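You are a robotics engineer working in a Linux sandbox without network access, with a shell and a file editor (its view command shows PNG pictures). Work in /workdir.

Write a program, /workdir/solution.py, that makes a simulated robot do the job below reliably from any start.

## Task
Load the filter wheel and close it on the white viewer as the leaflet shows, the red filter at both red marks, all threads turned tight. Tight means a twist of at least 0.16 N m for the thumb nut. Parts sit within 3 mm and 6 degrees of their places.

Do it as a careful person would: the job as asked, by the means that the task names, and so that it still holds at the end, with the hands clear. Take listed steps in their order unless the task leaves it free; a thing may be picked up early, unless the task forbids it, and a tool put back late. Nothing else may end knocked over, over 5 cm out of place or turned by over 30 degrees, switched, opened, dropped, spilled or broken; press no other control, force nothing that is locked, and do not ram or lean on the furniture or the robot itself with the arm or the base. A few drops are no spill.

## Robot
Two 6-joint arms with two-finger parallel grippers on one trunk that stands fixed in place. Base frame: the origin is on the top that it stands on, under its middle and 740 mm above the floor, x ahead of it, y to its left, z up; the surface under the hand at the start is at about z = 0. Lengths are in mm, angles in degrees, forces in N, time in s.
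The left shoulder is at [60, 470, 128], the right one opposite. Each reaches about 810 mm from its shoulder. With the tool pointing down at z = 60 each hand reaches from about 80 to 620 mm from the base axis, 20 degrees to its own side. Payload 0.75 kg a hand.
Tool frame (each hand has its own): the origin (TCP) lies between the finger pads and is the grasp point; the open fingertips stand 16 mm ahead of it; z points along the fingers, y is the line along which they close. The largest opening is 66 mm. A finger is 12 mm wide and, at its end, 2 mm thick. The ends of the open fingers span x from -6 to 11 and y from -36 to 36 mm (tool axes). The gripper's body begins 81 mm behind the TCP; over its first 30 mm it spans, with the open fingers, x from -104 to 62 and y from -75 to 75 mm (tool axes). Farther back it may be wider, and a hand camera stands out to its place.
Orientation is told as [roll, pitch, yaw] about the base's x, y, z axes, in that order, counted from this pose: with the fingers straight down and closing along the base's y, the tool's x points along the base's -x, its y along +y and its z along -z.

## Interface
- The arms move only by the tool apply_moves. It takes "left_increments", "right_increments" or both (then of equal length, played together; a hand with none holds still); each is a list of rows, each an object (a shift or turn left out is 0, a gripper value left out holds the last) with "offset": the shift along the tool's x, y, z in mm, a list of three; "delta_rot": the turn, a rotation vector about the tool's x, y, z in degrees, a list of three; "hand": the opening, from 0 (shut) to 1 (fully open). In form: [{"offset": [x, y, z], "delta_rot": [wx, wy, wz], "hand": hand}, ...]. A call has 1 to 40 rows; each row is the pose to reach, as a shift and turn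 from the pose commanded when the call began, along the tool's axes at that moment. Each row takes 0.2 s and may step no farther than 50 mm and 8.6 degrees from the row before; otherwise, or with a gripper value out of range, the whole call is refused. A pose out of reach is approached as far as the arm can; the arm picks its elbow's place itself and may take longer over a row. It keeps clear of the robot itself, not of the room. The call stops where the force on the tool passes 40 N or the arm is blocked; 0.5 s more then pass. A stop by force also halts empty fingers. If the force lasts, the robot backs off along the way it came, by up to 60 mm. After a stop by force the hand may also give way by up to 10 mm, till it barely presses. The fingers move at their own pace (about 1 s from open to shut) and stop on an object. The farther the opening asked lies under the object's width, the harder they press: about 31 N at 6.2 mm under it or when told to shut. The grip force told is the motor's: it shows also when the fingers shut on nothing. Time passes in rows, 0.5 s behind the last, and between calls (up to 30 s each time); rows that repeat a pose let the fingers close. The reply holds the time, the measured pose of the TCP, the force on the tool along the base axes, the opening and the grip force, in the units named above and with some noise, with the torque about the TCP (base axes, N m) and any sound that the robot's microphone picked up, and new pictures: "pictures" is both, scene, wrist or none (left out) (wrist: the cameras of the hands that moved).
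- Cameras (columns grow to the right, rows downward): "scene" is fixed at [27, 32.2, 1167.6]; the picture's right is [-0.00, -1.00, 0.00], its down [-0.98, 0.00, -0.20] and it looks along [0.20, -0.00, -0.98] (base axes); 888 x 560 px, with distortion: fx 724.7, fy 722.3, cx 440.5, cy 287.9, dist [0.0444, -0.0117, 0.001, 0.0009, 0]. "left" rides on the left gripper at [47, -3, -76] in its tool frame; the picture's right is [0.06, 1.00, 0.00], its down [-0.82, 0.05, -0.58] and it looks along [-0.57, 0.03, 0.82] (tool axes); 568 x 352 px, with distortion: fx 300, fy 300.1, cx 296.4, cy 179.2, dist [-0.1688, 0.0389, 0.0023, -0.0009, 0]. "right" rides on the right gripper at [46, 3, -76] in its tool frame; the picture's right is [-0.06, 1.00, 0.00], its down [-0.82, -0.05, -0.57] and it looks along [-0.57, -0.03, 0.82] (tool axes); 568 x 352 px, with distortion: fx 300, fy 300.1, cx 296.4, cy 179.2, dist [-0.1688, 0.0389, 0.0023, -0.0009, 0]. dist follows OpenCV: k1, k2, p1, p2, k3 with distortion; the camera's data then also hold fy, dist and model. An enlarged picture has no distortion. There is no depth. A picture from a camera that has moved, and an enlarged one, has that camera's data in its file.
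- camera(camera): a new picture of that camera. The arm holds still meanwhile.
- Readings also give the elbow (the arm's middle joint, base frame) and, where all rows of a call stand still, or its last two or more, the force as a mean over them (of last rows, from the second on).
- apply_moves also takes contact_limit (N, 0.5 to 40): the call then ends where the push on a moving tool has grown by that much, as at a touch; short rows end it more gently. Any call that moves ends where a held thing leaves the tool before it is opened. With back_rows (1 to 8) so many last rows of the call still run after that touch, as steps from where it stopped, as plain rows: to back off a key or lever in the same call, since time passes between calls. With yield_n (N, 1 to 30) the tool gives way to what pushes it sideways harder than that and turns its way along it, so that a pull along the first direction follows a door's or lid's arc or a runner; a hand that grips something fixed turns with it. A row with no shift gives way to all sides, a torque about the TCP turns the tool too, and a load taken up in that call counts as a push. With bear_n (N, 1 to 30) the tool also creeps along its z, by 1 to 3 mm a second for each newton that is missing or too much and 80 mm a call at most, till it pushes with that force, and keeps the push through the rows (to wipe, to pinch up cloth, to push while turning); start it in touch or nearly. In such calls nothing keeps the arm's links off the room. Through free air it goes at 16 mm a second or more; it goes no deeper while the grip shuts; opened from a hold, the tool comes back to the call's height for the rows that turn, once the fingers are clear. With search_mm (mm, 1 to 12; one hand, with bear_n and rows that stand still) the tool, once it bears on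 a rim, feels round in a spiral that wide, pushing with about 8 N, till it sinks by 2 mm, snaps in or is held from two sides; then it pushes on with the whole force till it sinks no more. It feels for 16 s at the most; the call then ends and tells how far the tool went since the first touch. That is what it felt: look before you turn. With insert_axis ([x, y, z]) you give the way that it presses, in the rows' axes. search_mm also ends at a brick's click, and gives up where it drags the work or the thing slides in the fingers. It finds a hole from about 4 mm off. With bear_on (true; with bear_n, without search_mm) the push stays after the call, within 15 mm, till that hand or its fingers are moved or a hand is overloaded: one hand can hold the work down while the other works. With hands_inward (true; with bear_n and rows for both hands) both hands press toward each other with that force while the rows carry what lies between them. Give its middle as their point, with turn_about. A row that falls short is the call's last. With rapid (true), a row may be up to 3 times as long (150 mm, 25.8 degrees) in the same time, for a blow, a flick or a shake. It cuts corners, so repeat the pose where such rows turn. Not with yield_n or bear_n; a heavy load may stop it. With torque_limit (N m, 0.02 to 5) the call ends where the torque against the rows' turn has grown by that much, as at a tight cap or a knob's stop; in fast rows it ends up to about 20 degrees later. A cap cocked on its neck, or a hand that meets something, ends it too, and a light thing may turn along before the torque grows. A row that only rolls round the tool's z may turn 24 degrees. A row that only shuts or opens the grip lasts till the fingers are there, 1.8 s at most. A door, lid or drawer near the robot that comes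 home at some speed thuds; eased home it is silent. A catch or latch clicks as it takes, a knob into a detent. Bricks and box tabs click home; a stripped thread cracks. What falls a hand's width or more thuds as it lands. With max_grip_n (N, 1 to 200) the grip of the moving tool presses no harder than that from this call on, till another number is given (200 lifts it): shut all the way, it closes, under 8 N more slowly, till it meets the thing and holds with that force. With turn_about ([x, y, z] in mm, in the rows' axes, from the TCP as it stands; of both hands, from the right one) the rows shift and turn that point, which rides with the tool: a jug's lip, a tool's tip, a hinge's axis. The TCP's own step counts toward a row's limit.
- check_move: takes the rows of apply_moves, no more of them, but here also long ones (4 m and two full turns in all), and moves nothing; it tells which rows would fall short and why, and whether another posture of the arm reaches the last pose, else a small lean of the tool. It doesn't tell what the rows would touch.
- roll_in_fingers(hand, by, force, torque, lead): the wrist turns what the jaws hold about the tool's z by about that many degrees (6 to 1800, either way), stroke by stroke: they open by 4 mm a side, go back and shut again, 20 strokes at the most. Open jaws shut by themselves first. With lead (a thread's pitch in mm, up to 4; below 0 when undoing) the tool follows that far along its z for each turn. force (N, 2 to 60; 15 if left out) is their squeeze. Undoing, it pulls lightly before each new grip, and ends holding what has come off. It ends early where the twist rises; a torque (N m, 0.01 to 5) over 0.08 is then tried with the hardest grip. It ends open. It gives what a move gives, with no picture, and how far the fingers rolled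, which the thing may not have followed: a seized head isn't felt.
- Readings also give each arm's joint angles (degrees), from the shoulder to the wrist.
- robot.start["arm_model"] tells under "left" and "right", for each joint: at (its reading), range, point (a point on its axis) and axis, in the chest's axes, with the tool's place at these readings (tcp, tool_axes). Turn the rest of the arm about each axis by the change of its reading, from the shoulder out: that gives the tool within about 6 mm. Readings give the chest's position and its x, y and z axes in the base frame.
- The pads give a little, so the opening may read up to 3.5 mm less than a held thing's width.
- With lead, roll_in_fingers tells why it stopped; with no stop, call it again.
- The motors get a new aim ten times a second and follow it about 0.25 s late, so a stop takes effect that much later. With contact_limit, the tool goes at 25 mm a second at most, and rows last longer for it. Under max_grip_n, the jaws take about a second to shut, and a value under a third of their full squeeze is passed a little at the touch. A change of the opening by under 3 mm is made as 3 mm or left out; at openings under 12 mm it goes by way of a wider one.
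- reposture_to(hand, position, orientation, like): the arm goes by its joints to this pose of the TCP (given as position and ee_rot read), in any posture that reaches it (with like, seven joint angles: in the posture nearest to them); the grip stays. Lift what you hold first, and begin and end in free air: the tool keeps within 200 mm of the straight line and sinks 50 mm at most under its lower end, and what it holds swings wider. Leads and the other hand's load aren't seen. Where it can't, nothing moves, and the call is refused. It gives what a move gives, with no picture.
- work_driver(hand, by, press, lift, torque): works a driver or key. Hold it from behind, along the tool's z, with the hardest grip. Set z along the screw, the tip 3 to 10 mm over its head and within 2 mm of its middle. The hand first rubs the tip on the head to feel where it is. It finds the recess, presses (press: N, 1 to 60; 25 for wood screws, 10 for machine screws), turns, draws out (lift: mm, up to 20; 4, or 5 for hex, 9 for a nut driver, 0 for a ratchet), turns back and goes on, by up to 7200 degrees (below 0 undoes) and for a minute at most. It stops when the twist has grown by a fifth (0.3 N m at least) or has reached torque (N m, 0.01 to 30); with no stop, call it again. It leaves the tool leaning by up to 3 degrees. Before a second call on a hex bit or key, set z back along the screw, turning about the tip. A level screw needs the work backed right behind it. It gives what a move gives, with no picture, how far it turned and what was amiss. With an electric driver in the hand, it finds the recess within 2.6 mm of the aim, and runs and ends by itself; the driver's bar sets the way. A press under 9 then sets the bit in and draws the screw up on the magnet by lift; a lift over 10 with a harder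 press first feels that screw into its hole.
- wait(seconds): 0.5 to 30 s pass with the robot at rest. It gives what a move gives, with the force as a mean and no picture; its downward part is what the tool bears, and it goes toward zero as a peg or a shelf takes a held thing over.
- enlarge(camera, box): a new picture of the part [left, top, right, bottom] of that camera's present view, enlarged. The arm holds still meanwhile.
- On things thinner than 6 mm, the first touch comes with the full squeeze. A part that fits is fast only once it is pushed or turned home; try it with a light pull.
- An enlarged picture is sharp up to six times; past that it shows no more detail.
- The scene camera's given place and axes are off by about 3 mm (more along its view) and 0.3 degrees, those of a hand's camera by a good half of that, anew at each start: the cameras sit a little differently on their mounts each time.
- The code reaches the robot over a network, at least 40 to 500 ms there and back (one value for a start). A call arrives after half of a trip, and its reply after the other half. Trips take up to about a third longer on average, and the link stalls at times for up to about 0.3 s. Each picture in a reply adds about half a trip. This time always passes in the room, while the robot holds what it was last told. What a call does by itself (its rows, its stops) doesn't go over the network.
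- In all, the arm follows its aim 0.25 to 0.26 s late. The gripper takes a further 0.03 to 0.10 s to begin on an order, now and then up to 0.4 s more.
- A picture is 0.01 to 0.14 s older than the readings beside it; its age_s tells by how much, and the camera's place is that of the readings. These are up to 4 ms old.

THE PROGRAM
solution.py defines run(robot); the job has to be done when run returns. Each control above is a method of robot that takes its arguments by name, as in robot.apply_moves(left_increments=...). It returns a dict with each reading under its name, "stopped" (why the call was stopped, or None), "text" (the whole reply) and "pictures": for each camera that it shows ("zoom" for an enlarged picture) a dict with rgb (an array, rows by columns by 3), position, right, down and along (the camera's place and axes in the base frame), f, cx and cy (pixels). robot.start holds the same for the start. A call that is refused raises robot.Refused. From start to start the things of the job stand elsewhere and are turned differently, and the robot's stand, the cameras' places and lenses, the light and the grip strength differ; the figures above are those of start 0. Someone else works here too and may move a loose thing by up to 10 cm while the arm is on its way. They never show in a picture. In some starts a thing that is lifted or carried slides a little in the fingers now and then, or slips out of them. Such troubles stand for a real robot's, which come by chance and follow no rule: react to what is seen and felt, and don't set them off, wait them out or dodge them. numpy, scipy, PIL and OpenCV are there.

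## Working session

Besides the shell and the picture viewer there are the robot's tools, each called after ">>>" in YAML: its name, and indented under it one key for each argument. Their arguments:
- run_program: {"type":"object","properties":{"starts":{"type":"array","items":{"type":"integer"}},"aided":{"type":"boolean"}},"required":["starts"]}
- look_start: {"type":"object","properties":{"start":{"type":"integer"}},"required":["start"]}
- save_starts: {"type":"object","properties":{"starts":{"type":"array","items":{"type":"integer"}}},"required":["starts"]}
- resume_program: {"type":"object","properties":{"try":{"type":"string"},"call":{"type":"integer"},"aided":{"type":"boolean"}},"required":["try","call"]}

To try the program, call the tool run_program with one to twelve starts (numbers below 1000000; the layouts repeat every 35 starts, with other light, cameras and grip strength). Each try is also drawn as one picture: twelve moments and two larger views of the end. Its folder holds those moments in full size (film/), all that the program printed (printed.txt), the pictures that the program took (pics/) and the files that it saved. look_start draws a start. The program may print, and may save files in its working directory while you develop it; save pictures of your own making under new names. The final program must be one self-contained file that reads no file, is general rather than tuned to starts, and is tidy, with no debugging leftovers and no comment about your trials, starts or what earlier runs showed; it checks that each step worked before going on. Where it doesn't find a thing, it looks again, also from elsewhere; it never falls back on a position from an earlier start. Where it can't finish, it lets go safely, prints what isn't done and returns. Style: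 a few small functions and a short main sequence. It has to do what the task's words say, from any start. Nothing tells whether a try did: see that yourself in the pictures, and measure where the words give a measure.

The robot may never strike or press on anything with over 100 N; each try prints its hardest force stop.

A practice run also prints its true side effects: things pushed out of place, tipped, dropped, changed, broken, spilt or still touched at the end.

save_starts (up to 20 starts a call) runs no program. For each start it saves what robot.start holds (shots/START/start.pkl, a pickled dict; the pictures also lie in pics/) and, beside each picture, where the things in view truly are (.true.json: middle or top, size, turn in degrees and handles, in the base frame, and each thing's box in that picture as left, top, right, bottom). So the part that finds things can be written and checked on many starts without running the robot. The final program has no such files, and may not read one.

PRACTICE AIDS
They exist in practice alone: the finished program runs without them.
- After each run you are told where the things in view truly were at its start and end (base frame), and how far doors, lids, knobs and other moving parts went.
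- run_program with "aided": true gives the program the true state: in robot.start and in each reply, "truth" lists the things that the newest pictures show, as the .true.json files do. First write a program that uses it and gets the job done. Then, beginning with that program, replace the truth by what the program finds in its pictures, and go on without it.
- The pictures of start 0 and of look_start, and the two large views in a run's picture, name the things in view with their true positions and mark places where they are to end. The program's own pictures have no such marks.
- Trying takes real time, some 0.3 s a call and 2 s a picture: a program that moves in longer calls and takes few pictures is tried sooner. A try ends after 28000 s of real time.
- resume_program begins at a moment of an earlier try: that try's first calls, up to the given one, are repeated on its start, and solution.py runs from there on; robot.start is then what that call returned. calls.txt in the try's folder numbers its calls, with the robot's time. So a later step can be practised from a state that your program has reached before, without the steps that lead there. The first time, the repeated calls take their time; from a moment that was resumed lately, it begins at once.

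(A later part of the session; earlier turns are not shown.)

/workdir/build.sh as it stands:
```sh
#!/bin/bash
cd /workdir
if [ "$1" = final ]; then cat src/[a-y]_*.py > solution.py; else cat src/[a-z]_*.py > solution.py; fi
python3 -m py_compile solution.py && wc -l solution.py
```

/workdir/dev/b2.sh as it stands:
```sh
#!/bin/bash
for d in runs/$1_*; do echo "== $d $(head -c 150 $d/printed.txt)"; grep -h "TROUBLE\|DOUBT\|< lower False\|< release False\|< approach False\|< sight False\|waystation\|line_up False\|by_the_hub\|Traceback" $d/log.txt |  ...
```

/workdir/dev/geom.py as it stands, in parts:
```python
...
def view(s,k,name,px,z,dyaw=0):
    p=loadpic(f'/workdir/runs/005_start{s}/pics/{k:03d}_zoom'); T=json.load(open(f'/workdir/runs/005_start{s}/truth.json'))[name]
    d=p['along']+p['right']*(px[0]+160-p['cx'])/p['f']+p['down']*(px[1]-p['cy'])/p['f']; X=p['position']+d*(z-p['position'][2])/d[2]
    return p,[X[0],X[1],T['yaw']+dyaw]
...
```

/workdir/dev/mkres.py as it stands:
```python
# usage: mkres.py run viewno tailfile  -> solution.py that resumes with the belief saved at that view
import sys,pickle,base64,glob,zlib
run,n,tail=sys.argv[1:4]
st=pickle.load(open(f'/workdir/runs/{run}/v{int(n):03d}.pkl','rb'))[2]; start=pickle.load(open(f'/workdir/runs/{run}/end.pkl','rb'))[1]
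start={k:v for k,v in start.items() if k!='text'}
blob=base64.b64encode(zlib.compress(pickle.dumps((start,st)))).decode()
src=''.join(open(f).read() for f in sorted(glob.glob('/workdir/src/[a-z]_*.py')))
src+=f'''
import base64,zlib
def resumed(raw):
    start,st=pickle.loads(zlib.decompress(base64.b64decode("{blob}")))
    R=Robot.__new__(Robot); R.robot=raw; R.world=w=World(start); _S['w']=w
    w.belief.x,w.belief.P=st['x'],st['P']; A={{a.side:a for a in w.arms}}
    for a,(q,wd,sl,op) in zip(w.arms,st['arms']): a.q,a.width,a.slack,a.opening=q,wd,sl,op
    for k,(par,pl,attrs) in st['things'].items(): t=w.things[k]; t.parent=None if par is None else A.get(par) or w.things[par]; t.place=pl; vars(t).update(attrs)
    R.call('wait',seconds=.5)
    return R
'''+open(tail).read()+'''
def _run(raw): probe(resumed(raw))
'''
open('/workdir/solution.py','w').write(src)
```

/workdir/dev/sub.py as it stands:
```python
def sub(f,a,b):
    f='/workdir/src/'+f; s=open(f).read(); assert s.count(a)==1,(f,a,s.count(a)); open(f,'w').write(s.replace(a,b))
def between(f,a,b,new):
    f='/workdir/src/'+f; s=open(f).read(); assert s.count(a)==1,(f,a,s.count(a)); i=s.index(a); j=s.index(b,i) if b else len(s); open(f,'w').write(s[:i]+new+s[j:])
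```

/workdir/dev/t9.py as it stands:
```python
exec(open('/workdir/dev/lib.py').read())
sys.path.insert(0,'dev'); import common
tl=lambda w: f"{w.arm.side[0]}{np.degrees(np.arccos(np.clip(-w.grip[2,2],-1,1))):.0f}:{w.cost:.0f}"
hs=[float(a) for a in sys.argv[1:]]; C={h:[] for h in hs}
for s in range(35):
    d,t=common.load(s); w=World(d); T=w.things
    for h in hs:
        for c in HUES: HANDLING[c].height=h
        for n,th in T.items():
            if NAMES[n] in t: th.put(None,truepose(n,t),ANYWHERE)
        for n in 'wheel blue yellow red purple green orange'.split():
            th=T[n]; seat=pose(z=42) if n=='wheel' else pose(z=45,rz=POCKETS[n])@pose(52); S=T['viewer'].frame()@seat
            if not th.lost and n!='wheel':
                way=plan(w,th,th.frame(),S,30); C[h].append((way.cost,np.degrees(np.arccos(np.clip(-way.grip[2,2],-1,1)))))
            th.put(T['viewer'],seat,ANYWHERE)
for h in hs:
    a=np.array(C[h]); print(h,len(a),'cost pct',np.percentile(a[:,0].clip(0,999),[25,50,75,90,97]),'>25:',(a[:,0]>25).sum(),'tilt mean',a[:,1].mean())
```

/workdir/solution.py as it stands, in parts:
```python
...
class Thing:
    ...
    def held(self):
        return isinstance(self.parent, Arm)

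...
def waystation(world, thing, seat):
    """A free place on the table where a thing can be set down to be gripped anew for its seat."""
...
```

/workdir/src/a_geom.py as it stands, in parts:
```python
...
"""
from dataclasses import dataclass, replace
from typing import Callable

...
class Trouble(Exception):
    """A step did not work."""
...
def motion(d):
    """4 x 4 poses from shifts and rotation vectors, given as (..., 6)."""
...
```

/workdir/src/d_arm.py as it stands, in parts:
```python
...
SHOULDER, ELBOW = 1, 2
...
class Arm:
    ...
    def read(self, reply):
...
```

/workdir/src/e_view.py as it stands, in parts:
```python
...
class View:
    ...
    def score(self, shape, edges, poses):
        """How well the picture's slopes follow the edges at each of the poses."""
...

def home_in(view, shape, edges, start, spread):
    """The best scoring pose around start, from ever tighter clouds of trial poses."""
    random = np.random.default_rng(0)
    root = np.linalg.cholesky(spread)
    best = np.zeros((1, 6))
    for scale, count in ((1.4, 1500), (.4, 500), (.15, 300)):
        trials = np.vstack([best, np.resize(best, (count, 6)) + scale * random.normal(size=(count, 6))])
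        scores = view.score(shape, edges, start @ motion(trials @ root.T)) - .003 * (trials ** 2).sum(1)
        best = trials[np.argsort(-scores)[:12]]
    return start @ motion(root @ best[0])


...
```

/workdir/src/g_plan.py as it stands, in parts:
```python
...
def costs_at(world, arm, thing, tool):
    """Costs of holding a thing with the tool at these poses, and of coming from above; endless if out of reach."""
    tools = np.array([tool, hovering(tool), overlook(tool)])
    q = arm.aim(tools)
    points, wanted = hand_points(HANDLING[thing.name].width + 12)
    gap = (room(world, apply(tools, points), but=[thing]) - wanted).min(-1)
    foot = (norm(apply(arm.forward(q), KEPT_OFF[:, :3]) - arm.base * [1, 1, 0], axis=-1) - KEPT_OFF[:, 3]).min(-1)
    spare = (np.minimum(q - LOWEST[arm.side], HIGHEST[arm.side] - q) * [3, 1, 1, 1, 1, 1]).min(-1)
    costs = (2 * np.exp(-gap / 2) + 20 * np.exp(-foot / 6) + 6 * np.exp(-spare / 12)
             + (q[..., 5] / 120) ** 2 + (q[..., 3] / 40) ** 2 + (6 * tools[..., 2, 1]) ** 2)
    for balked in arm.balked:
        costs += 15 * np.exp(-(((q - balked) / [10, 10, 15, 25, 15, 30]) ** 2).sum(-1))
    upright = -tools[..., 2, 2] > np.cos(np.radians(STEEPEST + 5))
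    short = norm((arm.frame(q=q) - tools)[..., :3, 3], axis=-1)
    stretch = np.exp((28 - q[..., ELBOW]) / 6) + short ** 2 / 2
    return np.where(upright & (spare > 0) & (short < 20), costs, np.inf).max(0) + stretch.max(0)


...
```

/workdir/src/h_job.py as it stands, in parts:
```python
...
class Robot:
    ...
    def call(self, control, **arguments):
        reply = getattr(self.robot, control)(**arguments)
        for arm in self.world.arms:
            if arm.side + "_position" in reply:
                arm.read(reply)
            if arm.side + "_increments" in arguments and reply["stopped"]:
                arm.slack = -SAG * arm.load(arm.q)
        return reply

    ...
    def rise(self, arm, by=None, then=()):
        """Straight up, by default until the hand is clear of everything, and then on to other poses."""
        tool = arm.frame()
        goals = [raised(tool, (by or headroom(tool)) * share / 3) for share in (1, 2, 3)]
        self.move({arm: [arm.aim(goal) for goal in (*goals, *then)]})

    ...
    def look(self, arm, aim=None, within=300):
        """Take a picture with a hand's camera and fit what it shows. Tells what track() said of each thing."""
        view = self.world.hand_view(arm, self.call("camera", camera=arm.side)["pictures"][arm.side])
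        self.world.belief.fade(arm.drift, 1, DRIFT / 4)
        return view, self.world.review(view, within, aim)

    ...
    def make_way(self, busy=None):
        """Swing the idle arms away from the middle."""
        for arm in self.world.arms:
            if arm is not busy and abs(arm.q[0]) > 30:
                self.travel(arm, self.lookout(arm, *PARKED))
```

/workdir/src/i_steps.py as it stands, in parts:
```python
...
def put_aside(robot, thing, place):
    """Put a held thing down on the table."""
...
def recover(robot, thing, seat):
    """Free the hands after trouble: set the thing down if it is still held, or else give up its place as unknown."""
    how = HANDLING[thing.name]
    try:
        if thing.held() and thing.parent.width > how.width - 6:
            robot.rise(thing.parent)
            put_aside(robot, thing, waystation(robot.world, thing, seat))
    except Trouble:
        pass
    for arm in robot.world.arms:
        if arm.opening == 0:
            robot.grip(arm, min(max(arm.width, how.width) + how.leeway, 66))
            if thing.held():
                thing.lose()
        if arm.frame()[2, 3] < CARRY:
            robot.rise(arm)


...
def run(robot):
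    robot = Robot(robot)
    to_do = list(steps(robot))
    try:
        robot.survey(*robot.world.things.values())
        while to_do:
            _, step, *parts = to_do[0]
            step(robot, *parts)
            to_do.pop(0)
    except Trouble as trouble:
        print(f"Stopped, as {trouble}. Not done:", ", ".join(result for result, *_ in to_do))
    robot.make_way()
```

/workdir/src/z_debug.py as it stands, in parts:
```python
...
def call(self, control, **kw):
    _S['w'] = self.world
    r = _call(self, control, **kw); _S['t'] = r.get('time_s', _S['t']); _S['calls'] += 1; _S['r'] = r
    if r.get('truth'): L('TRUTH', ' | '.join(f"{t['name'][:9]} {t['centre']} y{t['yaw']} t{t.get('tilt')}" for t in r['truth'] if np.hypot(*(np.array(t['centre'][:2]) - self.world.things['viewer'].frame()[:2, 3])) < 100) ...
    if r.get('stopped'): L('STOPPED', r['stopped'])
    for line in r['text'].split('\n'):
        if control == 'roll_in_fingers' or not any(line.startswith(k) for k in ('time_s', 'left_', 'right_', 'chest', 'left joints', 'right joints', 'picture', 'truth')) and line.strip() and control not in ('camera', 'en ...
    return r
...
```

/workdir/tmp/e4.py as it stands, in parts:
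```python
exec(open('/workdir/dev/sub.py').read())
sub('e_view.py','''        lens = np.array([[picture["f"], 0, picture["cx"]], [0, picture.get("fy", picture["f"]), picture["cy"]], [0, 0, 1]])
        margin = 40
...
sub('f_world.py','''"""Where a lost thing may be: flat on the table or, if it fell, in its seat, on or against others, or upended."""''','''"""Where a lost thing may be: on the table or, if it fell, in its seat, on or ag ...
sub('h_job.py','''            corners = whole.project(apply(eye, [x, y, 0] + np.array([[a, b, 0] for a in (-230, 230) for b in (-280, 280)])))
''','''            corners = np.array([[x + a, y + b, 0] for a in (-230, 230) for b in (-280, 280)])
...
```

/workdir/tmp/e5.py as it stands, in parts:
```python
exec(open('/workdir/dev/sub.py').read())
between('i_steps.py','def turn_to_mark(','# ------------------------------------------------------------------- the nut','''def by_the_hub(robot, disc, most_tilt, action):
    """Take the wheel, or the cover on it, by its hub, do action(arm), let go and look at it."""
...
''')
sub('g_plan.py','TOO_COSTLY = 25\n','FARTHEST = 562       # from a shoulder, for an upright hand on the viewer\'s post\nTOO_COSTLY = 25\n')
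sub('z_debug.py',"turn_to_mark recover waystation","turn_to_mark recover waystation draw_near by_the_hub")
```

>>> run_program:
  starts: [168,169,170,171,172,173,174,175,176,177,178,179]

```text
start 168: the program ran to its end; ended at 634 s after 382 calls; force stops 0; side effects: none; picture: runs/047_start168/film.png
truly, at the start (base frame, mm): filter viewer middle [338.0, 4.0, 44.0], turned -113.0 degrees; filter wheel middle [407.0, 234.0, 15.0], turned 14.0 degrees; red filter middle [210.0, -521.0, 8.0], turned 49.0 degrees; yellow filter middle [221.0, 301.0, 8.0], turned -69.0 degrees; blue filter middle [421.0, 443.0, 8.0], turned 33.0 degrees; orange filter middle [300.0, -512.0, 8.0], turned -28.0 degrees; green filter middle [161.0, -66.0, 8.0], turned -101.0 degrees; purple filter middle [219.0, -340.0, 8.0], turned -26.0 degrees; wheel cover middle [437.0, -349.0, 8.0], turned -134.0 degrees; thumb nut middle [353.0, 382.0, 9.0], turned 112.0 degrees; leaflet middle [614.0, 0.0, 133.0], turned -90.0 degrees
truly, at the end (base frame, mm): filter viewer middle [338.0, 4.0, 44.0], turned -113.0 degrees; filter wheel middle [338.0, 4.0, 57.0], turned -114.0 degrees; red filter middle [290.0, 25.0, 53.0], turned -180.0 degrees; yellow filter middle [296.0, -26.0, 53.0], turned -136.0 degrees; blue filter middle [343.0, -47.0, 53.0], turned -32.0 degrees; orange filter middle [385.0, -17.0, 53.0], turned -6.0 degrees; green filter middle [380.0, 34.0, 53.0], turned -174.0 degrees; purple filter middle [332.0, 56.0, 53.0], turned 114.0 degrees; wheel cover middle [338.0, 4.0, 68.0], turned -114.0 degrees; thumb nut middle [338.0, 4.0, 86.0], turned 76.0 degrees

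start 169: the program ran to its end; ended at 641 s after 420 calls; force stops 0; side effects: none; picture: runs/047_start169/film.png
truly, at the start (base frame, mm): filter viewer middle [402.0, 35.0, 44.0], turned -92.0 degrees; filter wheel middle [156.0, 279.0, 15.0], turned 107.0 degrees; red filter middle [179.0, -345.0, 8.0], turned -107.0 degrees; yellow filter middle [349.0, 325.0, 8.0], turned -127.0 degrees; blue filter middle [487.0, 422.0, 8.0], turned 97.0 degrees; orange filter middle [339.0, -373.0, 8.0], turned 80.0 degrees; green filter middle [178.0, 30.0, 8.0], turned 109.0 degrees; purple filter middle [122.0, -90.0, 8.0], turned -176.0 degrees; wheel cover middle [378.0, -202.0, 8.0], turned 9.0 degrees; thumb nut middle [248.0, 49.0, 9.0], turned 165.0 degrees; leaflet middle [614.0, 50.0, 133.0], turned -90.0 degrees
truly, at the end (base frame, mm): filter viewer middle [402.0, 35.0, 44.0], turned -92.0 degrees; filter wheel middle [403.0, 36.0, 57.0], turned -92.0 degrees; red filter middle [351.0, 38.0, 53.0], turned 122.0 degrees; yellow filter middle [375.0, -8.0, 53.0], turned 176.0 degrees; blue filter middle [427.0, -10.0, 53.0], turned 59.0 degrees; orange filter middle [455.0, 33.0, 53.0], turned 98.0 degrees; green filter middle [430.0, 79.0, 53.0], turned -175.0 degrees; purple filter middle [378.0, 82.0, 53.0], turned 113.0 degrees; wheel cover middle [403.0, 36.0, 68.0], turned 28.0 degrees; thumb nut middle [402.0, 35.0, 86.0], turned -164.0 degrees; large lens cell middle [390.0, -860.0, 10.0], turned -90.0 degrees

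start 170: the program ran to its end; ended at 732 s after 405 calls; force stops 0; side effects: none; picture: runs/047_start170/film.png
truly, at the start (base frame, mm): filter viewer middle [352.0, -19.0, 44.0], turned 81.0 degrees; filter wheel middle [383.0, 199.0, 15.0], turned -81.0 degrees; red filter middle [247.0, -430.0, 8.0], turned -142.0 degrees; yellow filter middle [240.0, 276.0, 8.0], turned -104.0 degrees; blue filter middle [319.0, 392.0, 8.0], turned -161.0 degrees; orange filter middle [453.0, -477.0, 8.0], turned -128.0 degrees; green filter middle [256.0, -169.0, 8.0], turned -157.0 degrees; purple filter middle [162.0, -243.0, 8.0], turned 18.0 degrees; wheel cover middle [381.0, -311.0, 8.0], turned -96.0 degrees; thumb nut middle [233.0, 340.0, 9.0], turned -11.0 degrees; leaflet middle [589.0, -84.0, 133.0], turned -90.0 degrees
truly, at the end (base frame, mm): filter viewer middle [352.0, -19.0, 44.0], turned 81.0 degrees; filter wheel middle [352.0, -19.0, 57.0], turned 81.0 degrees; red filter middle [403.0, -27.0, 53.0], turned -135.0 degrees; yellow filter middle [384.0, 22.0, 53.0], turned -156.0 degrees; blue filter middle [333.0, 30.0, 53.0], turned 158.0 degrees; orange filter middle [300.0, -11.0, 53.0], turned -104.0 degrees; green filter middle [319.0, -59.0, 53.0], turned -164.0 degrees; purple filter middle [370.0, -67.0, 53.0], turned 10.0 degrees; wheel cover middle [352.0, -18.0, 68.0], turned -39.0 degrees; thumb nut middle [352.0, -19.0, 86.0], turned -107.0 degrees

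start 171: the program ran to its end; ended at 563 s after 391 calls; force stops 0; side effects: none; picture: runs/047_start171/film.png
truly, at the start (base frame, mm): filter viewer middle [284.0, 51.0, 44.0], turned 7.0 degrees; filter wheel middle [307.0, 247.0, 15.0], turned -91.0 degrees; red filter middle [193.0, -347.0, 8.0], turned 94.0 degrees; yellow filter middle [13.0, 207.0, 8.0], turned -158.0 degrees; blue filter middle [168.0, 325.0, 8.0], turned 99.0 degrees; orange filter middle [261.0, -405.0, 8.0], turned 174.0 degrees; green filter middle [117.0, -103.0, 8.0], turned -14.0 degrees; purple filter middle [127.0, -232.0, 8.0], turned -167.0 degrees; wheel cover middle [298.0, -174.0, 8.0], turned -6.0 degrees; thumb nut middle [422.0, 401.0, 9.0], turned 145.0 degrees; leaflet middle [539.0, -12.0, 133.0], turned -89.0 degrees
truly, at the end (base frame, mm): filter viewer middle [228.0, 55.0, 44.0], turned 8.0 degrees; filter wheel middle [228.0, 55.0, 57.0], turned 8.0 degrees; red filter middle [235.0, 3.0, 53.0], turned 102.0 degrees; yellow filter middle [276.0, 35.0, 53.0], turned -39.0 degrees; blue filter middle [269.0, 87.0, 53.0], turned 63.0 degrees; orange filter middle [221.0, 107.0, 53.0], turned 10.0 degrees; green filter middle [180.0, 74.0, 53.0], turned -26.0 degrees; purple filter middle [187.0, 23.0, 53.0], turned -115.0 degrees; wheel cover middle [228.0, 54.0, 68.0], turned 68.0 degrees; thumb nut middle [228.0, 55.0, 86.0], turned 85.0 degrees

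start 172: the program ran to its end; ended at 645 s after 388 calls; force stops 0; side effects: none; picture: runs/047_start172/film.png
truly, at the start (base frame, mm): filter viewer middle [326.0, -43.0, 44.0], turned 120.0 degrees; filter wheel middle [375.0, 194.0, 15.0], turned 162.0 degrees; red filter middle [241.0, -457.0, 8.0], turned 21.0 degrees; yellow filter middle [130.0, 213.0, 8.0], turned -36.0 degrees; blue filter middle [343.0, 444.0, 8.0], turned 5.0 degrees; orange filter middle [454.0, -490.0, 8.0], turned -38.0 degrees; green filter middle [161.0, -183.0, 8.0], turned 16.0 degrees; purple filter middle [148.0, -263.0, 8.0], turned -149.0 degrees; wheel cover middle [338.0, -323.0, 8.0], turned -92.0 degrees; thumb nut middle [97.0, 37.0, 9.0], turned 9.0 degrees; leaflet middle [601.0, -103.0, 133.0], turned -89.0 degrees
truly, at the end (base frame, mm): filter viewer middle [326.0, -43.0, 44.0], turned 120.0 degrees; filter wheel middle [326.0, -43.0, 57.0], turned 120.0 degrees; red filter middle [371.0, -18.0, 53.0], turned 72.0 degrees; yellow filter middle [326.0, 8.0, 53.0], turned -41.0 degrees; blue filter middle [282.0, -18.0, 53.0], turned -79.0 degrees; orange filter middle [281.0, -70.0, 53.0], turned 30.0 degrees; green filter middle [327.0, -95.0, 53.0], turned -49.0 degrees; purple filter middle [371.0, -70.0, 53.0], turned -115.0 degrees; wheel cover middle [326.0, -43.0, 68.0], turned -60.0 degrees; thumb nut middle [326.0, -43.0, 86.0], turned -84.0 degrees

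start 173: the program ran to its end; ended at 681 s after 426 calls; force stops 0; side effects: none; picture: runs/047_start173/film.png
truly, at the start (base frame, mm): filter viewer middle [373.0, -9.0, 44.0], turned 89.0 degrees; filter wheel middle [271.0, 224.0, 15.0], turned -86.0 degrees; red filter middle [273.0, -466.0, 8.0], turned -19.0 degrees; yellow filter middle [136.0, 342.0, 8.0], turned 43.0 degrees; blue filter middle [474.0, 273.0, 8.0], turned -166.0 degrees; orange filter middle [539.0, -436.0, 8.0], turned -38.0 degrees; green filter middle [155.0, -169.0, 8.0], turned -8.0 degrees; purple filter middle [234.0, -330.0, 8.0], turned -125.0 degrees; wheel cover middle [404.0, -212.0, 8.0], turned 176.0 degrees; thumb nut middle [466.0, 145.0, 9.0], turned -15.0 degrees; leaflet middle [614.0, -50.0, 133.0], turned -90.0 degrees
truly, at the end (base frame, mm): filter viewer middle [373.0, -9.0, 44.0], turned 89.0 degrees; filter wheel middle [373.0, -9.0, 57.0], turned 89.0 degrees; red filter middle [425.0, -10.0, 53.0], turned 29.0 degrees; yellow filter middle [400.0, 36.0, 53.0], turned -30.0 degrees; blue filter middle [348.0, 37.0, 53.0], turned 165.0 degrees; orange filter middle [322.0, -8.0, 53.0], turned -13.0 degrees; green filter middle [346.0, -53.0, 53.0], turned -45.0 degrees; purple filter middle [398.0, -54.0, 53.0], turned -95.0 degrees; wheel cover middle [373.0, -8.0, 68.0], turned -151.0 degrees; thumb nut middle [373.0, -9.0, 86.0], turned -131.0 degrees

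start 174: the program ran to its end; ended at 838 s after 471 calls; force stops 0; side effects: none; picture: runs/047_start174/film.png
truly, at the start (base frame, mm): filter viewer middle [351.0, -35.0, 44.0], turned 102.0 degrees; filter wheel middle [343.0, 186.0, 15.0], turned -165.0 degrees; red filter middle [260.0, -479.0, 8.0], turned 79.0 degrees; yellow filter middle [109.0, 292.0, 8.0], turned -29.0 degrees; blue filter middle [185.0, 271.0, 8.0], turned 175.0 degrees; orange filter middle [324.0, -486.0, 8.0], turned 13.0 degrees; green filter middle [140.0, -70.0, 8.0], turned 145.0 degrees; purple filter middle [256.0, -362.0, 8.0], turned -142.0 degrees; wheel cover middle [394.0, -305.0, 8.0], turned -103.0 degrees; thumb nut middle [211.0, 172.0, 9.0], turned -101.0 degrees; leaflet middle [585.0, 50.0, 133.0], turned -87.0 degrees
truly, at the end (base frame, mm): filter viewer middle [351.0, -35.0, 44.0], turned 102.0 degrees; filter wheel middle [351.0, -35.0, 57.0], turned 102.0 degrees; red filter middle [402.0, -24.0, 53.0], turned 83.0 degrees; yellow filter middle [367.0, 14.0, 53.0], turned -23.0 degrees; blue filter middle [317.0, 4.0, 53.0], turned 179.0 degrees; orange filter middle [300.0, -46.0, 53.0], turned 53.0 degrees; green filter middle [336.0, -85.0, 53.0], turned 122.0 degrees; purple filter middle [386.0, -73.0, 53.0], turned -88.0 degrees; wheel cover middle [352.0, -35.0, 68.0], turned -78.0 degrees; thumb nut middle [351.0, -35.0, 86.0], turned 155.0 degrees

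start 175: the program ran to its end; ended at 799 s after 421 calls; force stops 0; side effects: none; picture: runs/047_start175/film.png
truly, at the start (base frame, mm): filter viewer middle [326.0, 8.0, 44.0], turned -80.0 degrees; filter wheel middle [310.0, 292.0, 15.0], turned -167.0 degrees; red filter middle [190.0, -374.0, 8.0], turned 99.0 degrees; yellow filter middle [199.0, 488.0, 8.0], turned 144.0 degrees; blue filter middle [492.0, 466.0, 8.0], turned 153.0 degrees; orange filter middle [283.0, -437.0, 8.0], turned 3.0 degrees; green filter middle [241.0, -189.0, 8.0], turned -147.0 degrees; purple filter middle [69.0, -227.0, 8.0], turned 26.0 degrees; wheel cover middle [400.0, -238.0, 8.0], turned -68.0 degrees; thumb nut middle [472.0, 99.0, 9.0], turned 164.0 degrees; leaflet middle [614.0, 50.0, 133.0], turned -90.0 degrees
truly, at the end (base frame, mm): filter viewer middle [326.0, 9.0, 44.0], turned -80.0 degrees; filter wheel middle [326.0, 9.0, 57.0], turned -81.0 degrees; red filter middle [275.0, 0.0, 53.0], turned 100.0 degrees; yellow filter middle [308.0, -40.0, 53.0], turned 133.0 degrees; blue filter middle [359.0, -31.0, 53.0], turned 98.0 degrees; orange filter middle [377.0, 18.0, 53.0], turned 48.0 degrees; green filter middle [344.0, 58.0, 53.0], turned -149.0 degrees; purple filter middle [293.0, 50.0, 53.0], turned -43.0 degrees; wheel cover middle [326.0, 9.0, 68.0], turned -21.0 degrees; thumb nut middle [326.0, 9.0, 86.0], turned 146.0 degrees; aperture ring middle [270.0, -880.0, 9.0], turned -90.0 degrees; large lens cell middle [390.0, -860.0, 10.0], turned -90.0 degrees

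start 176: the program ran to its end; ended at 595 s after 363 calls; force stops 0; side effects: none; picture: runs/047_start176/film.png
truly, at the start (base frame, mm): filter viewer middle [377.0, -48.0, 44.0], turned 121.0 degrees; filter wheel middle [356.0, 241.0, 15.0], turned -110.0 degrees; red filter middle [227.0, -416.0, 8.0], turned -169.0 degrees; yellow filter middle [120.0, 249.0, 8.0], turned -6.0 degrees; blue filter middle [398.0, 461.0, 8.0], turned 18.0 degrees; orange filter middle [380.0, -481.0, 8.0], turned 12.0 degrees; green filter middle [58.0, -80.0, 8.0], turned -168.0 degrees; purple filter middle [172.0, -287.0, 8.0], turned 2.0 degrees; wheel cover middle [383.0, -323.0, 8.0], turned -85.0 degrees; thumb nut middle [224.0, -213.0, 9.0], turned 164.0 degrees; leaflet middle [614.0, -50.0, 133.0], turned -90.0 degrees
truly, at the end (base frame, mm): filter viewer middle [377.0, -48.0, 44.0], turned 121.0 degrees; filter wheel middle [377.0, -48.0, 57.0], turned 120.0 degrees; red filter middle [421.0, -22.0, 53.0], turned -131.0 degrees; yellow filter middle [376.0, 3.0, 53.0], turned -6.0 degrees; blue filter middle [332.0, -23.0, 53.0], turned -55.0 degrees; orange filter middle [332.0, -74.0, 53.0], turned -49.0 degrees; green filter middle [377.0, -100.0, 53.0], turned 58.0 degrees; purple filter middle [422.0, -74.0, 53.0], turned -53.0 degrees; wheel cover middle [376.0, -49.0, 68.0], turned -60.0 degrees; thumb nut middle [377.0, -48.0, 86.0], turned 160.0 degrees

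start 177: the program ran to its end; ended at 642 s after 354 calls; force stops 0; side effects: none; picture: runs/047_start177/film.png
truly, at the start (base frame, mm): filter viewer middle [332.0, 2.0, 44.0], turned -82.0 degrees; filter wheel middle [302.0, 215.0, 15.0], turned 164.0 degrees; red filter middle [428.0, -476.0, 8.0], turned -153.0 degrees; yellow filter middle [163.0, 342.0, 8.0], turned -151.0 degrees; blue filter middle [258.0, 376.0, 8.0], turned 83.0 degrees; orange filter middle [590.0, -326.0, 8.0], turned 143.0 degrees; green filter middle [189.0, -126.0, 8.0], turned 79.0 degrees; purple filter middle [158.0, -220.0, 8.0], turned -132.0 degrees; wheel cover middle [398.0, -256.0, 8.0], turned 160.0 degrees; thumb nut middle [444.0, 239.0, 9.0], turned -173.0 degrees; leaflet middle [614.0, 0.0, 133.0], turned -90.0 degrees
truly, at the end (base frame, mm): filter viewer middle [332.0, 2.0, 44.0], turned -82.0 degrees; filter wheel middle [333.0, 2.0, 57.0], turned -83.0 degrees; red filter middle [281.0, -5.0, 53.0], turned -115.0 degrees; yellow filter middle [313.0, -45.0, 53.0], turned 88.0 degrees; blue filter middle [364.0, -39.0, 53.0], turned 43.0 degrees; orange filter middle [384.0, 9.0, 53.0], turned 176.0 degrees; green filter middle [352.0, 50.0, 53.0], turned 44.0 degrees; purple filter middle [301.0, 44.0, 53.0], turned 169.0 degrees; wheel cover middle [333.0, 3.0, 68.0], turned -143.0 degrees; thumb nut middle [332.0, 2.0, 86.0], turned -166.0 degrees

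start 178: the program ran to its end; ended at 552 s after 367 calls; force stops 0; side effects: none; picture: runs/047_start178/film.png
truly, at the start (base frame, mm): filter viewer middle [287.0, 33.0, 44.0], turned -171.0 degrees; filter wheel middle [360.0, 278.0, 15.0], turned 74.0 degrees; red filter middle [168.0, -357.0, 8.0], turned 127.0 degrees; yellow filter middle [249.0, 418.0, 8.0], turned -95.0 degrees; blue filter middle [366.0, 427.0, 8.0], turned 155.0 degrees; orange filter middle [364.0, -367.0, 8.0], turned -129.0 degrees; green filter middle [152.0, -119.0, 8.0], turned -77.0 degrees; purple filter middle [66.0, -216.0, 8.0], turned 27.0 degrees; wheel cover middle [363.0, -189.0, 8.0], turned 72.0 degrees; thumb nut middle [428.0, 79.0, 9.0], turned 77.0 degrees; leaflet middle [604.0, 42.0, 133.0], turned -88.0 degrees
truly, at the end (base frame, mm): filter viewer middle [287.0, 33.0, 44.0], turned -171.0 degrees; filter wheel middle [287.0, 33.0, 57.0], turned -171.0 degrees; red filter middle [279.0, 84.0, 53.0], turned 15.0 degrees; yellow filter middle [239.0, 52.0, 53.0], turned -137.0 degrees; blue filter middle [247.0, 0.0, 53.0], turned 67.0 degrees; orange filter middle [295.0, -18.0, 53.0], turned -99.0 degrees; green filter middle [335.0, 14.0, 53.0], turned -121.0 degrees; purple filter middle [327.0, 66.0, 53.0], turned -69.0 degrees; wheel cover middle [287.0, 33.0, 68.0], turned 69.0 degrees; thumb nut middle [287.0, 33.0, 86.0], turned 52.0 degrees; large lens cell middle [390.0, -860.0, 10.0], turned -90.0 degrees; aperture ring middle [270.0, -880.0, 9.0], turned -90.0 degrees

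start 179: the program ran to its end; ended at 932 s after 478 calls; force stops 0; side effects: none; picture: runs/047_start179/film.png
truly, at the start (base frame, mm): filter viewer middle [285.0, 24.0, 44.0], turned -87.0 degrees; filter wheel middle [329.0, 223.0, 15.0], turned 94.0 degrees; red filter middle [42.0, -285.0, 8.0], turned 142.0 degrees; yellow filter middle [16.0, 139.0, 8.0], turned -111.0 degrees; blue filter middle [97.0, 297.0, 8.0], turned -5.0 degrees; orange filter middle [394.0, -424.0, 8.0], turned -45.0 degrees; green filter middle [234.0, -187.0, 8.0], turned 24.0 degrees; purple filter middle [237.0, -289.0, 8.0], turned -96.0 degrees; wheel cover middle [359.0, -215.0, 8.0], turned 91.0 degrees; thumb nut middle [430.0, 49.0, 9.0], turned -93.0 degrees; leaflet middle [564.0, 0.0, 133.0], turned -90.0 degrees
truly, at the end (base frame, mm): filter viewer middle [285.0, 24.0, 44.0], turned -87.0 degrees; filter wheel middle [285.0, 24.0, 57.0], turned -87.0 degrees; red filter middle [234.0, 21.0, 53.0], turned 29.0 degrees; yellow filter middle [262.0, -22.0, 53.0], turned -150.0 degrees; blue filter middle [314.0, -19.0, 53.0], turned 146.0 degrees; orange filter middle [337.0, 26.0, 53.0], turned -21.0 degrees; green filter middle [309.0, 70.0, 53.0], turned 34.0 degrees; purple filter middle [257.0, 67.0, 53.0], turned -43.0 degrees; wheel cover middle [285.0, 24.0, 68.0], turned 93.0 degrees; thumb nut middle [285.0, 24.0, 86.0], turned -10.0 degrees
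```

```bash
cd /workdir && dev/b2.sh 047
```

```text
== runs/047_start168 
362 c238 > by_the_hub wheel
0.14 0.31 0.32 0.33 
== runs/047_start169 
235 c149 < lower False|260 c171 < lower False|394 c278 > by_the_hub wheel
0.12 0.33 0.32 0.33 
== runs/047_start170 
276 c157 (right hand): the held thing left the tool; the command|283 c160 > waystation purple|318 c163 < sight False|589 c342 TROUBLE the fingers closed to 36 mm, which is not the n
0.11 0.21 0.3 0.31 
== runs/047_start171 
34 c5 < sight False|113 c86 > waystation yellow|334 c266 > by_the_hub wheel
0.02 0.23 0.26 0.32 
== runs/047_start172 
328 c228 > by_the_hub wheel|380 c270 > waystation nut
0.13 0.17 0.23 0.27 0.25 0.33 
== runs/047_start173 
341 c230 > by_the_hub wheel|397 c281 > waystation nut|563 c367 TROUBLE the fingers do not get round the nut
0.13 0.24 0.35 0.32 
== runs/047_start174 
121 c39 (left hand): the held thing left the tool; the commanded|250 c105 < lower False|520 c307 > by_the_hub wheel|577 c350 > waystation nut
0.13 0.26 0.3 0.34 
== runs/047_start175 
170 c88 > waystation yellow|476 c267 > by_the_hub wheel
0.04 0.31 0.27 0.34 
== runs/047_start176 

0.16 0.27 0.3 0.33 
== runs/047_start177 

0.03 0.26 0.29 0.34 
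== runs/047_start178 
199 c152 < approach False|313 c240 > by_the_hub wheel
0.07 0.22 0.26 0.28 0.32 
== runs/047_start179 
145 c42 < line_up False over 51.9|224 c101 > waystation yellow|538 c297 > by_the_hub wheel|596 c327 (right hand): the held thing left the tool; the command|631 c343 (right hand): the held thing left the tool; the command|710 c376 > by_the_hub cover
0.05 0.24 0.28 0.28 
```

```bash
cd /workdir && grep -B16 -A6 "TROUBLE the fingers closed" runs/047_start170/log.txt | cut -c1-150 | head -n 30; echo; grep -B9 -A3 "line_up False" runs/047_start179/log.txt | cut -c1-220; echo; grep -B10 "TROUBLE the fingers do not get" runs/047_start173/log.txt | cut -c1-150
```

```text
566 c332    v122 cov 0.86/1/w0.48/b2 [ 0.7 -0.1  0.  -0.   0.2 -0.1] | nut 0.88/0/w0.73/b1 | vie 1.00/0/w0.08/b1 [ 0.1  0.1 -0.1  0.1 -0.   0. ]
568 c333    mv l [0.19, 1.65, -1.17, -0.14, 0.61, 0.0] miss [0.14, 0.14, 0.07, -0.18, -0.07, -0.09] F [-6.5, 12.2, -3.0]
568 c333    settle 1 [-0.4 -0.7  1.8 -0.2 -0.  -0.4]
568 c333    > clasp left nut
570 c334     STOPPED stopped in row 2 (left hand): the held thing left the tool; the commanded pose is now the measured one
570 c334     TEXT stopped in row 2 (left hand): the held thing left the tool; the commanded pose is now the measured one
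570 c334    width 28.4 q [ -58.7   62.6   21.1   -1.2   96.7 -149.9]
577 c335    roll 299.9 got 299.6 Mz 0.06 w 28.4 13.7 nutz 83.9
577 c335    > let_go left nut
578 c336     mv l [0.0, 0.0, 0.0, 0.0, 0.0, 0.0] miss [0.01, 0.13, -0.25, -0.05, 0.21, 0.1] F [-6.6, 10.0, -9.6]
584 c338    roll -299.8 got -299.4 Mz -0.02 w 60.3 0.1 nutz 82.9
584 c339    v123 cov 0.87/0/w0.45/b2 [ 0.3  0.  -0.1  0.1  0.1 -0. ] | nut 0.79/0/w0.64/b1 | nut 0.81/0/w0.66/b7 | nut 0.80/0/w0.65/b12 | vie 1.00/0/w
586 c340    mv l [0.06, -0.55, 0.0, 0.0, 0.0, 0.0] miss [-0.03, -1.16, 0.69, -0.0, -0.37, -0.17] F [8.6, -13.7, 1.8]
587 c341    mv l [0.0, 0.8, 0.0, 0.0, -0.14, 0.0] miss [0.08, -0.88, 1.42, -0.09, -1.15, 0.1] F [3.6, -5.9, 2.7]
587 c341    settle 2 [ 0.1 -0.2 -1.3  0.3  0.7 -0.2]
587 c341    > clasp left nut
589 c342     TROUBLE the fingers closed to 36 mm, which is not the nut's width
589 c342    TROUBLE the fingers closed to 36 mm, which is not the nut's width
589 c342   > recover nut
592 c344    mv l [-0.0, 2.55, -9.75, -0.0, 7.2, -0.01] miss [-0.0, 0.73, -3.26, 0.04, 1.68, 0.11] F [-5.3, 9.5, -2.5]
592 c344   > screw_on nut viewer
592 c344    > sight right nut
599 c345     mv l [83.62, -67.21, 70.99, 0.06, 8.97, 147.97] miss [0.14, -0.03, -0.58, -0.08, 0.23, -0.09] F [4.6, 2.1, 3.1]
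604 c346     mv r [83.15, 46.48, -30.85, -0.32, -27.42, 6.55] miss [-0.24, 0.04, -0.11, 0.3, -0.12, -0.53] F [-4.5, -7.2, -1.7]

132 c36    mv l [-0.0, -2.15, -1.43, -0.0, 3.6, 0.0] miss [0.0, 0.18, -0.21, -0.16, -0.01, 0.14] F [0.7, -1.3, -6.4]
132 c37    v25 whe 0.92/0/w0.39/b7 [-0.1  0.1 -0.7  0.1  0.  -0. ]
135 c38    mv l [-0.0, -6.89, -9.24, 0.02, 16.18, -0.04] miss [0.19, 0.04, -0.1, -0.28, 0.19, 0.13] F [0.7, -1.0, -5.8]
135 c38   > carry wheel viewer
143 c39    mv l [-20.61, 26.5, -36.88, 0.48, 9.93, 160.55] miss [-0.27, 0.01, 0.13, 0.57, -0.05, -0.24] F [-1.5, 1.9, -1.3]
143 c39   > line_up wheel viewer
143 c40    v26 whe 1.00/0/w0.42/b2 [-0. -0. -0.  0.  0.  0.] | vie 0.93/4/w0.07/b2 [-1.3  1.2  1.2  0.2  0.   0.2]
145 c41    mv l [0.31, 0.12, -0.47, -0.54, 0.07, 0.15] miss [-0.06, 0.21, -0.15, -0.05, 0.17, 0.17] F [-3.0, 5.8, -3.9]
145 c42    v27 whe 0.99/0/w0.42/b2 [-0. -0. -0. -0.  0.  0.] | vie 0.00/0/w0.00/b1 [ 0. -0. -0. -0.  0. -0.] | vie 0.93/2/w0.08/b7 [ 2.2 -2.6 -0.1 -0.  -0.  -0.6] | vie 0.91/3/w0.04/b9 [-6.  -3.   0.2  0.  -0.  -0.4]
145 c42   < line_up False over 51.9
147 c43   mv l [-0.0, -0.38, -4.15, -0.0, 4.53, 0.0] miss [0.1, 0.32, -0.17, -0.02, 0.21, 0.08] F [0.1, -1.4, -5.3]
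147 c43   > carry wheel viewer
148 c44    mv l [-0.05, -0.15, 4.49, 0.07, -4.92, -0.25] miss [0.04, -0.02, 0.38, 0.1, -0.15, -0.27] F [2.1, -3.5, -0.3]

552 c358    > let_go right nut
553 c359     mv r [0.0, 0.0, 0.0, 0.0, 0.0, 0.0] miss [0.0, 0.0, 0.0, 0.0, 0.0, 0.0] F [1.3, 1.3, 7.3]
558 c361    roll -299.6 got -299.1 Mz 0.02 w 60.5 0.0 nutz 81.1
558 c362    v124 cov 0.83/1/w0.43/b2 [ 0.4  0.1  0.1 -0.2 -0.1 -0. ] | nut 0.82/0/w0.67/b1 | vie 0.83/1/w0.08/b1 [ 0.  -0.1 -0.2 -0.  -0.1  0.1]
560 c363    mv r [-0.12, 0.0, 0.0, -0.18, 0.62, 0.0] miss [-0.11, -0.03, 0.67, 0.21, -0.23, -0.21] F [3.8, 5.6, 1.5]
561 c364    mv r [0.04, 0.0, -1.15, 0.0, 0.69, 0.0] miss [-0.02, -0.08, -0.46, -0.12, 0.59, 0.04] F [-1.8, -1.6, -1.3]
562 c365    mv r [0.06, 0.33, 0.0, 0.0, -0.18, 0.0] miss [0.12, -0.36, -0.58, -0.05, 0.11, 0.08] F [-5.0, -7.3, -1.5]
562 c366    mv r [-0.11, 0.0, 1.24, 0.0, -0.71, 0.0] miss [0.02, 0.07, 0.98, -0.04, -0.85, -0.12] F [2.6, 3.4, 1.6]
563 c367    mv r [0.0, 0.0, -1.11, 0.0, 0.98, 0.0] miss [-0.09, -0.02, -1.27, -0.01, 1.2, -0.04] F [-3.3, -4.8, -0.3]
563 c367    settle 5 [ 0.5  0.7 -6.8 -0.1  0.1 -0. ]
563 c367    TROUBLE the fingers do not get round the nut
```

```bash
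cd /workdir && cat > tmp/e6.py <<'E'
exec(open('/workdir/dev/sub.py').read())
sub('g_plan.py','np.exp((28 - q[..., ELBOW]) / 6)','np.exp((28 - q[..., ELBOW]) / 4.5)')
E
python3 tmp/e6.py; python3 dev/t9.py 6.5; cat dev/drops.sh; for f in runs/0[234]*/log.txt; do awk -v F=$f '/> (install|screw_on)/{th=$5} /STOPPED.*left the tool/{d=1; t=$1} d&&/found/{print F, th, t, "->", $0; d=0}' $f; done | sed -E 's/ +/ /g; s/runs.//; s/.log.txt//' | cut -c1-130
```

```text
6.5 209 cost pct [ 4.36  6.82  9.67 13.74 29.4 ] >25: 8 tilt mean 9.832535972849199
for d in runs/$1*; do echo "== $d"; awk '/> install/{f=1} f' $d/log.txt | grep -E "LANDED|found|RESULT FAIL|DOUBT|TROUBLE|STOPPED.*(force|left the|blocked)|(lower|approach|sight|release|line_up|screw_on) False|Traceback" | sed -E 's/ +/ /g; s/^([0-9]+) c[0-9]+/\1/' | cut -c1-75 | uniq -f1 | head -${2:-30} | paste -sd'|'; done
020_start43 nut 442 -> 450 c392 v152 found nut [ 442.7 -226.7 -0. ] -109
024_start60 cover 360 -> 369 c252 v89 found cover [ 387.1 -197.3 0. ] -11
024_start64 red 212 -> 219 c149 v62 found red [ 174.8 -351.7 -0. ] 13
026_start69 nut 715 -> 737 c506 v168 found viewer [376.1 -1.5 0. ] 16
028_start94 wheel 74 -> 104 c49 v30 found wheel [352.2 204.9 -0. ] 95
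030_start67 121 -> 126 c105 v45 found blue [393.1 419.7 -0. ] -14
031_start101 wheel 62 -> 71 c27 v15 found wheel [307.5 256.1 -0. ] 179
031_start101 green 406 -> 414 c245 v92 found green [237.8 66.3 46. ] 164
031_start102 blue 90 -> 101 c68 v26 found blue [284.4 -16.4 44.6] 150
031_start110 blue 129 -> 137 c86 v43 found blue [304.4 114.1 -0. ] -1
031_start110 yellow 200 -> 209 c133 v59 found yellow [337.5 159.9 -0. ] 174
031_start110 purple 382 -> 387 c258 v103 found purple [ 446.6 -441.1 0. ] 109
031_start110 purple 419 -> 430 c280 v111 found purple [233.5 -35.9 42.7] -157
033_start105 wheel 96 -> 123 c78 v43 found wheel [304.3 91.7 40.2] -161 on viewer tilt 2
034_start102 wheel 47 -> 53 c25 v10 found wheel [372.9 200.2 -0. ] 70
034_start113 cover 344 -> 351 c268 v103 found cover [ 365.1 -266.8 0. ] -2
034_start116 red 238 -> 338 c185 TROUBLE not found: red
035_start123 cover 543 -> 658 c445 TROUBLE not found: cover
037_start123 cover 579 -> 585 c18 v6 found cover [ 347.6 -132.1 25.1] 76
041_start138 red 241 -> 250 c130 v56 found red [391.1 -47.4 52. ] 47 on wheel tilt 4
043_start150 wheel 100 -> 108 c43 v26 found wheel [341.4 243.6 -0. ] -106
043_start155 purple 324 -> 333 c207 v91 found purple [ 211.5 -286.8 -0. ] -38
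044_start164 cover 318 -> 324 c230 v95 found cover [ 475.2 -325.1 0. ] 34
044_start167 nut 379 -> 385 c295 v105 found nut [448.8 393.9 -0. ] 57
047_start170 purple 276 -> 283 c160 v65 found purple [ 192.6 -264.5 21.1] -56
047_start174 wheel 121 -> 162 c63 v45 found wheel [351. 159.6 -0.4] 91
047_start179 cover 596 -> 603 c330 v121 found cover [ 355.9 -220.6 0. ] 9
047_start179 cover 631 -> 637 c354 v134 found cover [ 312.4 -113.5 27.4] 51
```

```bash
cd /workdir && cat > tmp/e7.py <<'E'
exec(open('/workdir/dev/sub.py').read())
sub('a_geom.py','from dataclasses import dataclass, replace\n','from contextlib import suppress\nfrom dataclasses import dataclass, replace\n')
sub('h_job.py','''        reply = getattr(self.robot, control)(**arguments)
''','''        try:
            reply = getattr(self.robot, control)(**arguments)
        except self.robot.Refused as refusal:
            raise Trouble(f"a call was refused: {refusal}") from refusal
''')
sub('i_steps.py','''    try:
        if thing.held() and thing.parent.width > how.width - 6:
            robot.rise(thing.parent)
            put_aside(robot, thing, waystation(robot.world, thing, seat))
    except Trouble:
        pass
''','''    if thing.held() and thing.parent.width > how.width - 6:
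        with suppress(Trouble):
            robot.rise(thing.parent)
            put_aside(robot, thing, waystation(robot.world, thing, seat))
''')
sub('i_steps.py','''to_do))
    robot.make_way()''','''to_do))
    with suppress(Trouble):
        robot.make_way()''')
E
python3 tmp/e7.py; ./build.sh final; awk 'length>120{print FILENAME": "FNR": "length}' solution.py; python3 -m pyflakes solution.py 2>&1 | head; python3 - <<'E'
import ast,re
s=open('/workdir/solution.py').read(); t=ast.parse(s)
names=[]
for n in ast.walk(t):
    if isinstance(n,(ast.FunctionDef,ast.ClassDef)): names.append(n.name)
for n in t.body:
    if isinstance(n,ast.Assign):
        for x in ast.walk(n.targets[0]):
            if isinstance(x,ast.Name): names.append(x.id)
print([n for n in names if len(re.findall(r'\b'+n+r'\b',s))<2])
print(sorted(((n.end_lineno-n.lineno+1,n.name) for n in ast.walk(t) if isinstance(n,ast.FunctionDef)),reverse=True)[:8])
print(re.findall(r'.*(?:open\(|print\(|pickle|truth|start \d|trial).*',s))
E
```

```text
1484 solution.py
python3.13: No module named pyflakes
[]
[(29, 'fetch'), (23, 'fit'), (21, 'turn_to_mark'), (21, '__init__'), (20, 'seek'), (20, 'lower'), (20, 'line_up'), (18, 'screw_on')]
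['    """The best scoring pose around start, from ever tighter clouds of trial poses."""', '        trials = np.vstack([best, np.resize(best, (count, 6)) + scale * random.normal(size=(count, 6))])', '        scores = view.score(shape, edges, start @ motion(trials @ root.T)) - .003 * (trials ** 2).sum(1)', '        best = trials[np.argsort(-scores)[:12]]', '        print(f"Stopped, as {trouble}. Not done:", ", ".join(result for result, *_ in to_do))']
```

```bash
cd /workdir && cat > tmp/e8.py <<'E'
exec(open('/workdir/dev/sub.py').read())
between('e_view.py','    """The best scoring pose around start','    return start @ motion(root','''    """The best scoring pose around a guess, from ever tighter clouds of random poses."""
    random = np.random.default_rng(0)
    root = np.linalg.cholesky(spread)
    best = np.zeros((1, 6))
    for scale, count in ((1.4, 1500), (.4, 500), (.15, 300)):
        cloud = np.vstack([best, np.resize(best, (count, 6)) + scale * random.normal(size=(count, 6))])
        scores = view.score(shape, edges, guess @ motion(cloud @ root.T)) - .003 * (cloud ** 2).sum(1)
        best = cloud[np.argsort(-scores)[:12]]
''')
sub('e_view.py','    return start @ motion(root @ best[0])','    return guess @ motion(root @ best[0])')
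sub('e_view.py','def home_in(view, shape, edges, start, spread):','def home_in(view, shape, edges, guess, spread):')
E
python3 tmp/e8.py; cat > tmp/tail.py <<'E'
def probe(R):
    print(R.look(R.world.arms[0])[1].values())
    try: R.call('apply_moves', left_increments=[dict(offset=[0,0,-90])])
    except Trouble as t: print('caught', t)
E
python3 dev/mkres.py 044_start163 35 tmp/tail.py
```

```text
(no output)
```

>>> resume_program:
  try: "044_start163"
  call: 70

```text
start 163: the program ran to its end; ended at 147 s after 3 calls; force stops 0; side effects: none; picture: runs/048_start163/film.png
truly, at the start (base frame, mm): filter viewer middle [310.0, 22.0, 44.0], turned -178.0 degrees; filter wheel middle [344.0, 268.0, 15.0], turned -63.0 degrees; red filter middle [169.0, -332.0, 8.0], turned -136.0 degrees; yellow filter middle [380.0, 424.0, 8.0], turned 122.0 degrees; blue filter middle [251.0, 512.0, 8.0], turned -74.0 degrees; orange filter middle [448.0, -367.0, 8.0], turned 85.0 degrees; green filter middle [101.0, -8.0, 8.0], turned 84.0 degrees; purple filter middle [178.0, -121.0, 8.0], turned 143.0 degrees; wheel cover middle [377.0, -199.0, 8.0], turned -89.0 degrees; thumb nut middle [168.0, 162.0, 9.0], turned -75.0 degrees; leaflet middle [604.0, 113.0, 133.0], turned -86.0 degrees
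truly, at the end (base frame, mm): filter viewer middle [393.0, 1.0, 44.0], turned -174.0 degrees; filter wheel middle [393.0, 1.0, 57.0], turned -174.0 degrees; red filter middle [169.0, -332.0, 8.0], turned -136.0 degrees; yellow filter middle [380.0, 424.0, 8.0], turned 122.0 degrees; blue filter middle [251.0, 512.0, 8.0], turned -74.0 degrees; orange filter middle [448.0, -367.0, 8.0], turned 85.0 degrees; green filter middle [101.0, -8.0, 8.0], turned 84.0 degrees; purple filter middle [178.0, -121.0, 8.0], turned 143.0 degrees; wheel cover middle [377.0, -199.0, 8.0], turned -89.0 degrees; thumb nut middle [168.0, 162.0, 9.0], turned -75.0 degrees; leaflet middle [604.0, 113.0, 133.0], turned -86.0 degrees; large lens cell middle [390.0, -860.0, 10.0], turned -90.0 degrees; aperture ring middle [270.0, -880.0, 9.0], turned -90.0 degrees
dict_values([True, None, None, None, None, None, None, None, None, None, True])
caught a call was refused: row 1 steps farther than a row can; nothing moved
```

```bash
cd /workdir && ./build.sh final && cp solution.py wip/final_049.py && tail -n 48 solution.py
```

```text
1484 solution.py
    return robot.look(arm)[1][nut] and nut.local()[2, 3] < NUT_HOME + 1.5


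# ------------------------------------------------------------------- the job

POCKETS = dict(blue=120, yellow=60, red=0, purple=300, green=240, orange=180)


def install(robot, thing, parent, place):
    """Bring a thing to its place, and start over if something goes wrong."""
    thing.seat, fit_in = (parent, place), screw_on if thing.shape is NUT else put_in
    for _ in range(7):
        robot.find(thing, parent)
        try:
            if fit_in(robot, thing, parent, place):
                return
        except Trouble:
            recover(robot, thing, parent.frame() @ place)
    raise Trouble(f"the {thing.name} could not be put in its place")


def steps(robot):
    """The leaflet's steps: what each brings about, and the call that does it."""
    things = robot.world.things
    viewer, wheel = things["viewer"], things["wheel"]
    yield "the wheel on the viewer", install, wheel, viewer, pose(z=42)
    yield "the viewer within reach", draw_near, wheel, viewer
    for colour, angle in POCKETS.items():
        yield f"the {colour} filter in its pocket", install, things[colour], wheel, pose(z=3, rz=angle) @ pose(52)
    yield "the red filter at the viewer's red mark", turn_to_mark, wheel, viewer, 360, 1
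    yield "the cover on the wheel", install, things["cover"], wheel, pose(z=18)
    yield "the covered wheel at the red mark", turn_to_mark, things["cover"], viewer, 60, 1.3
    yield "the thumb nut tight", install, things["nut"], viewer, pose(z=NUT_START)


def run(robot):
    robot = Robot(robot)
    to_do = list(steps(robot))
    try:
        robot.survey(*robot.world.things.values())
        while to_do:
            _, step, *parts = to_do[0]
            step(robot, *parts)
            to_do.pop(0)
    except Trouble as trouble:
        print(f"Stopped, as {trouble}. Not done:", ", ".join(result for result, *_ in to_do))
    with suppress(Trouble):
        robot.make_way()
```

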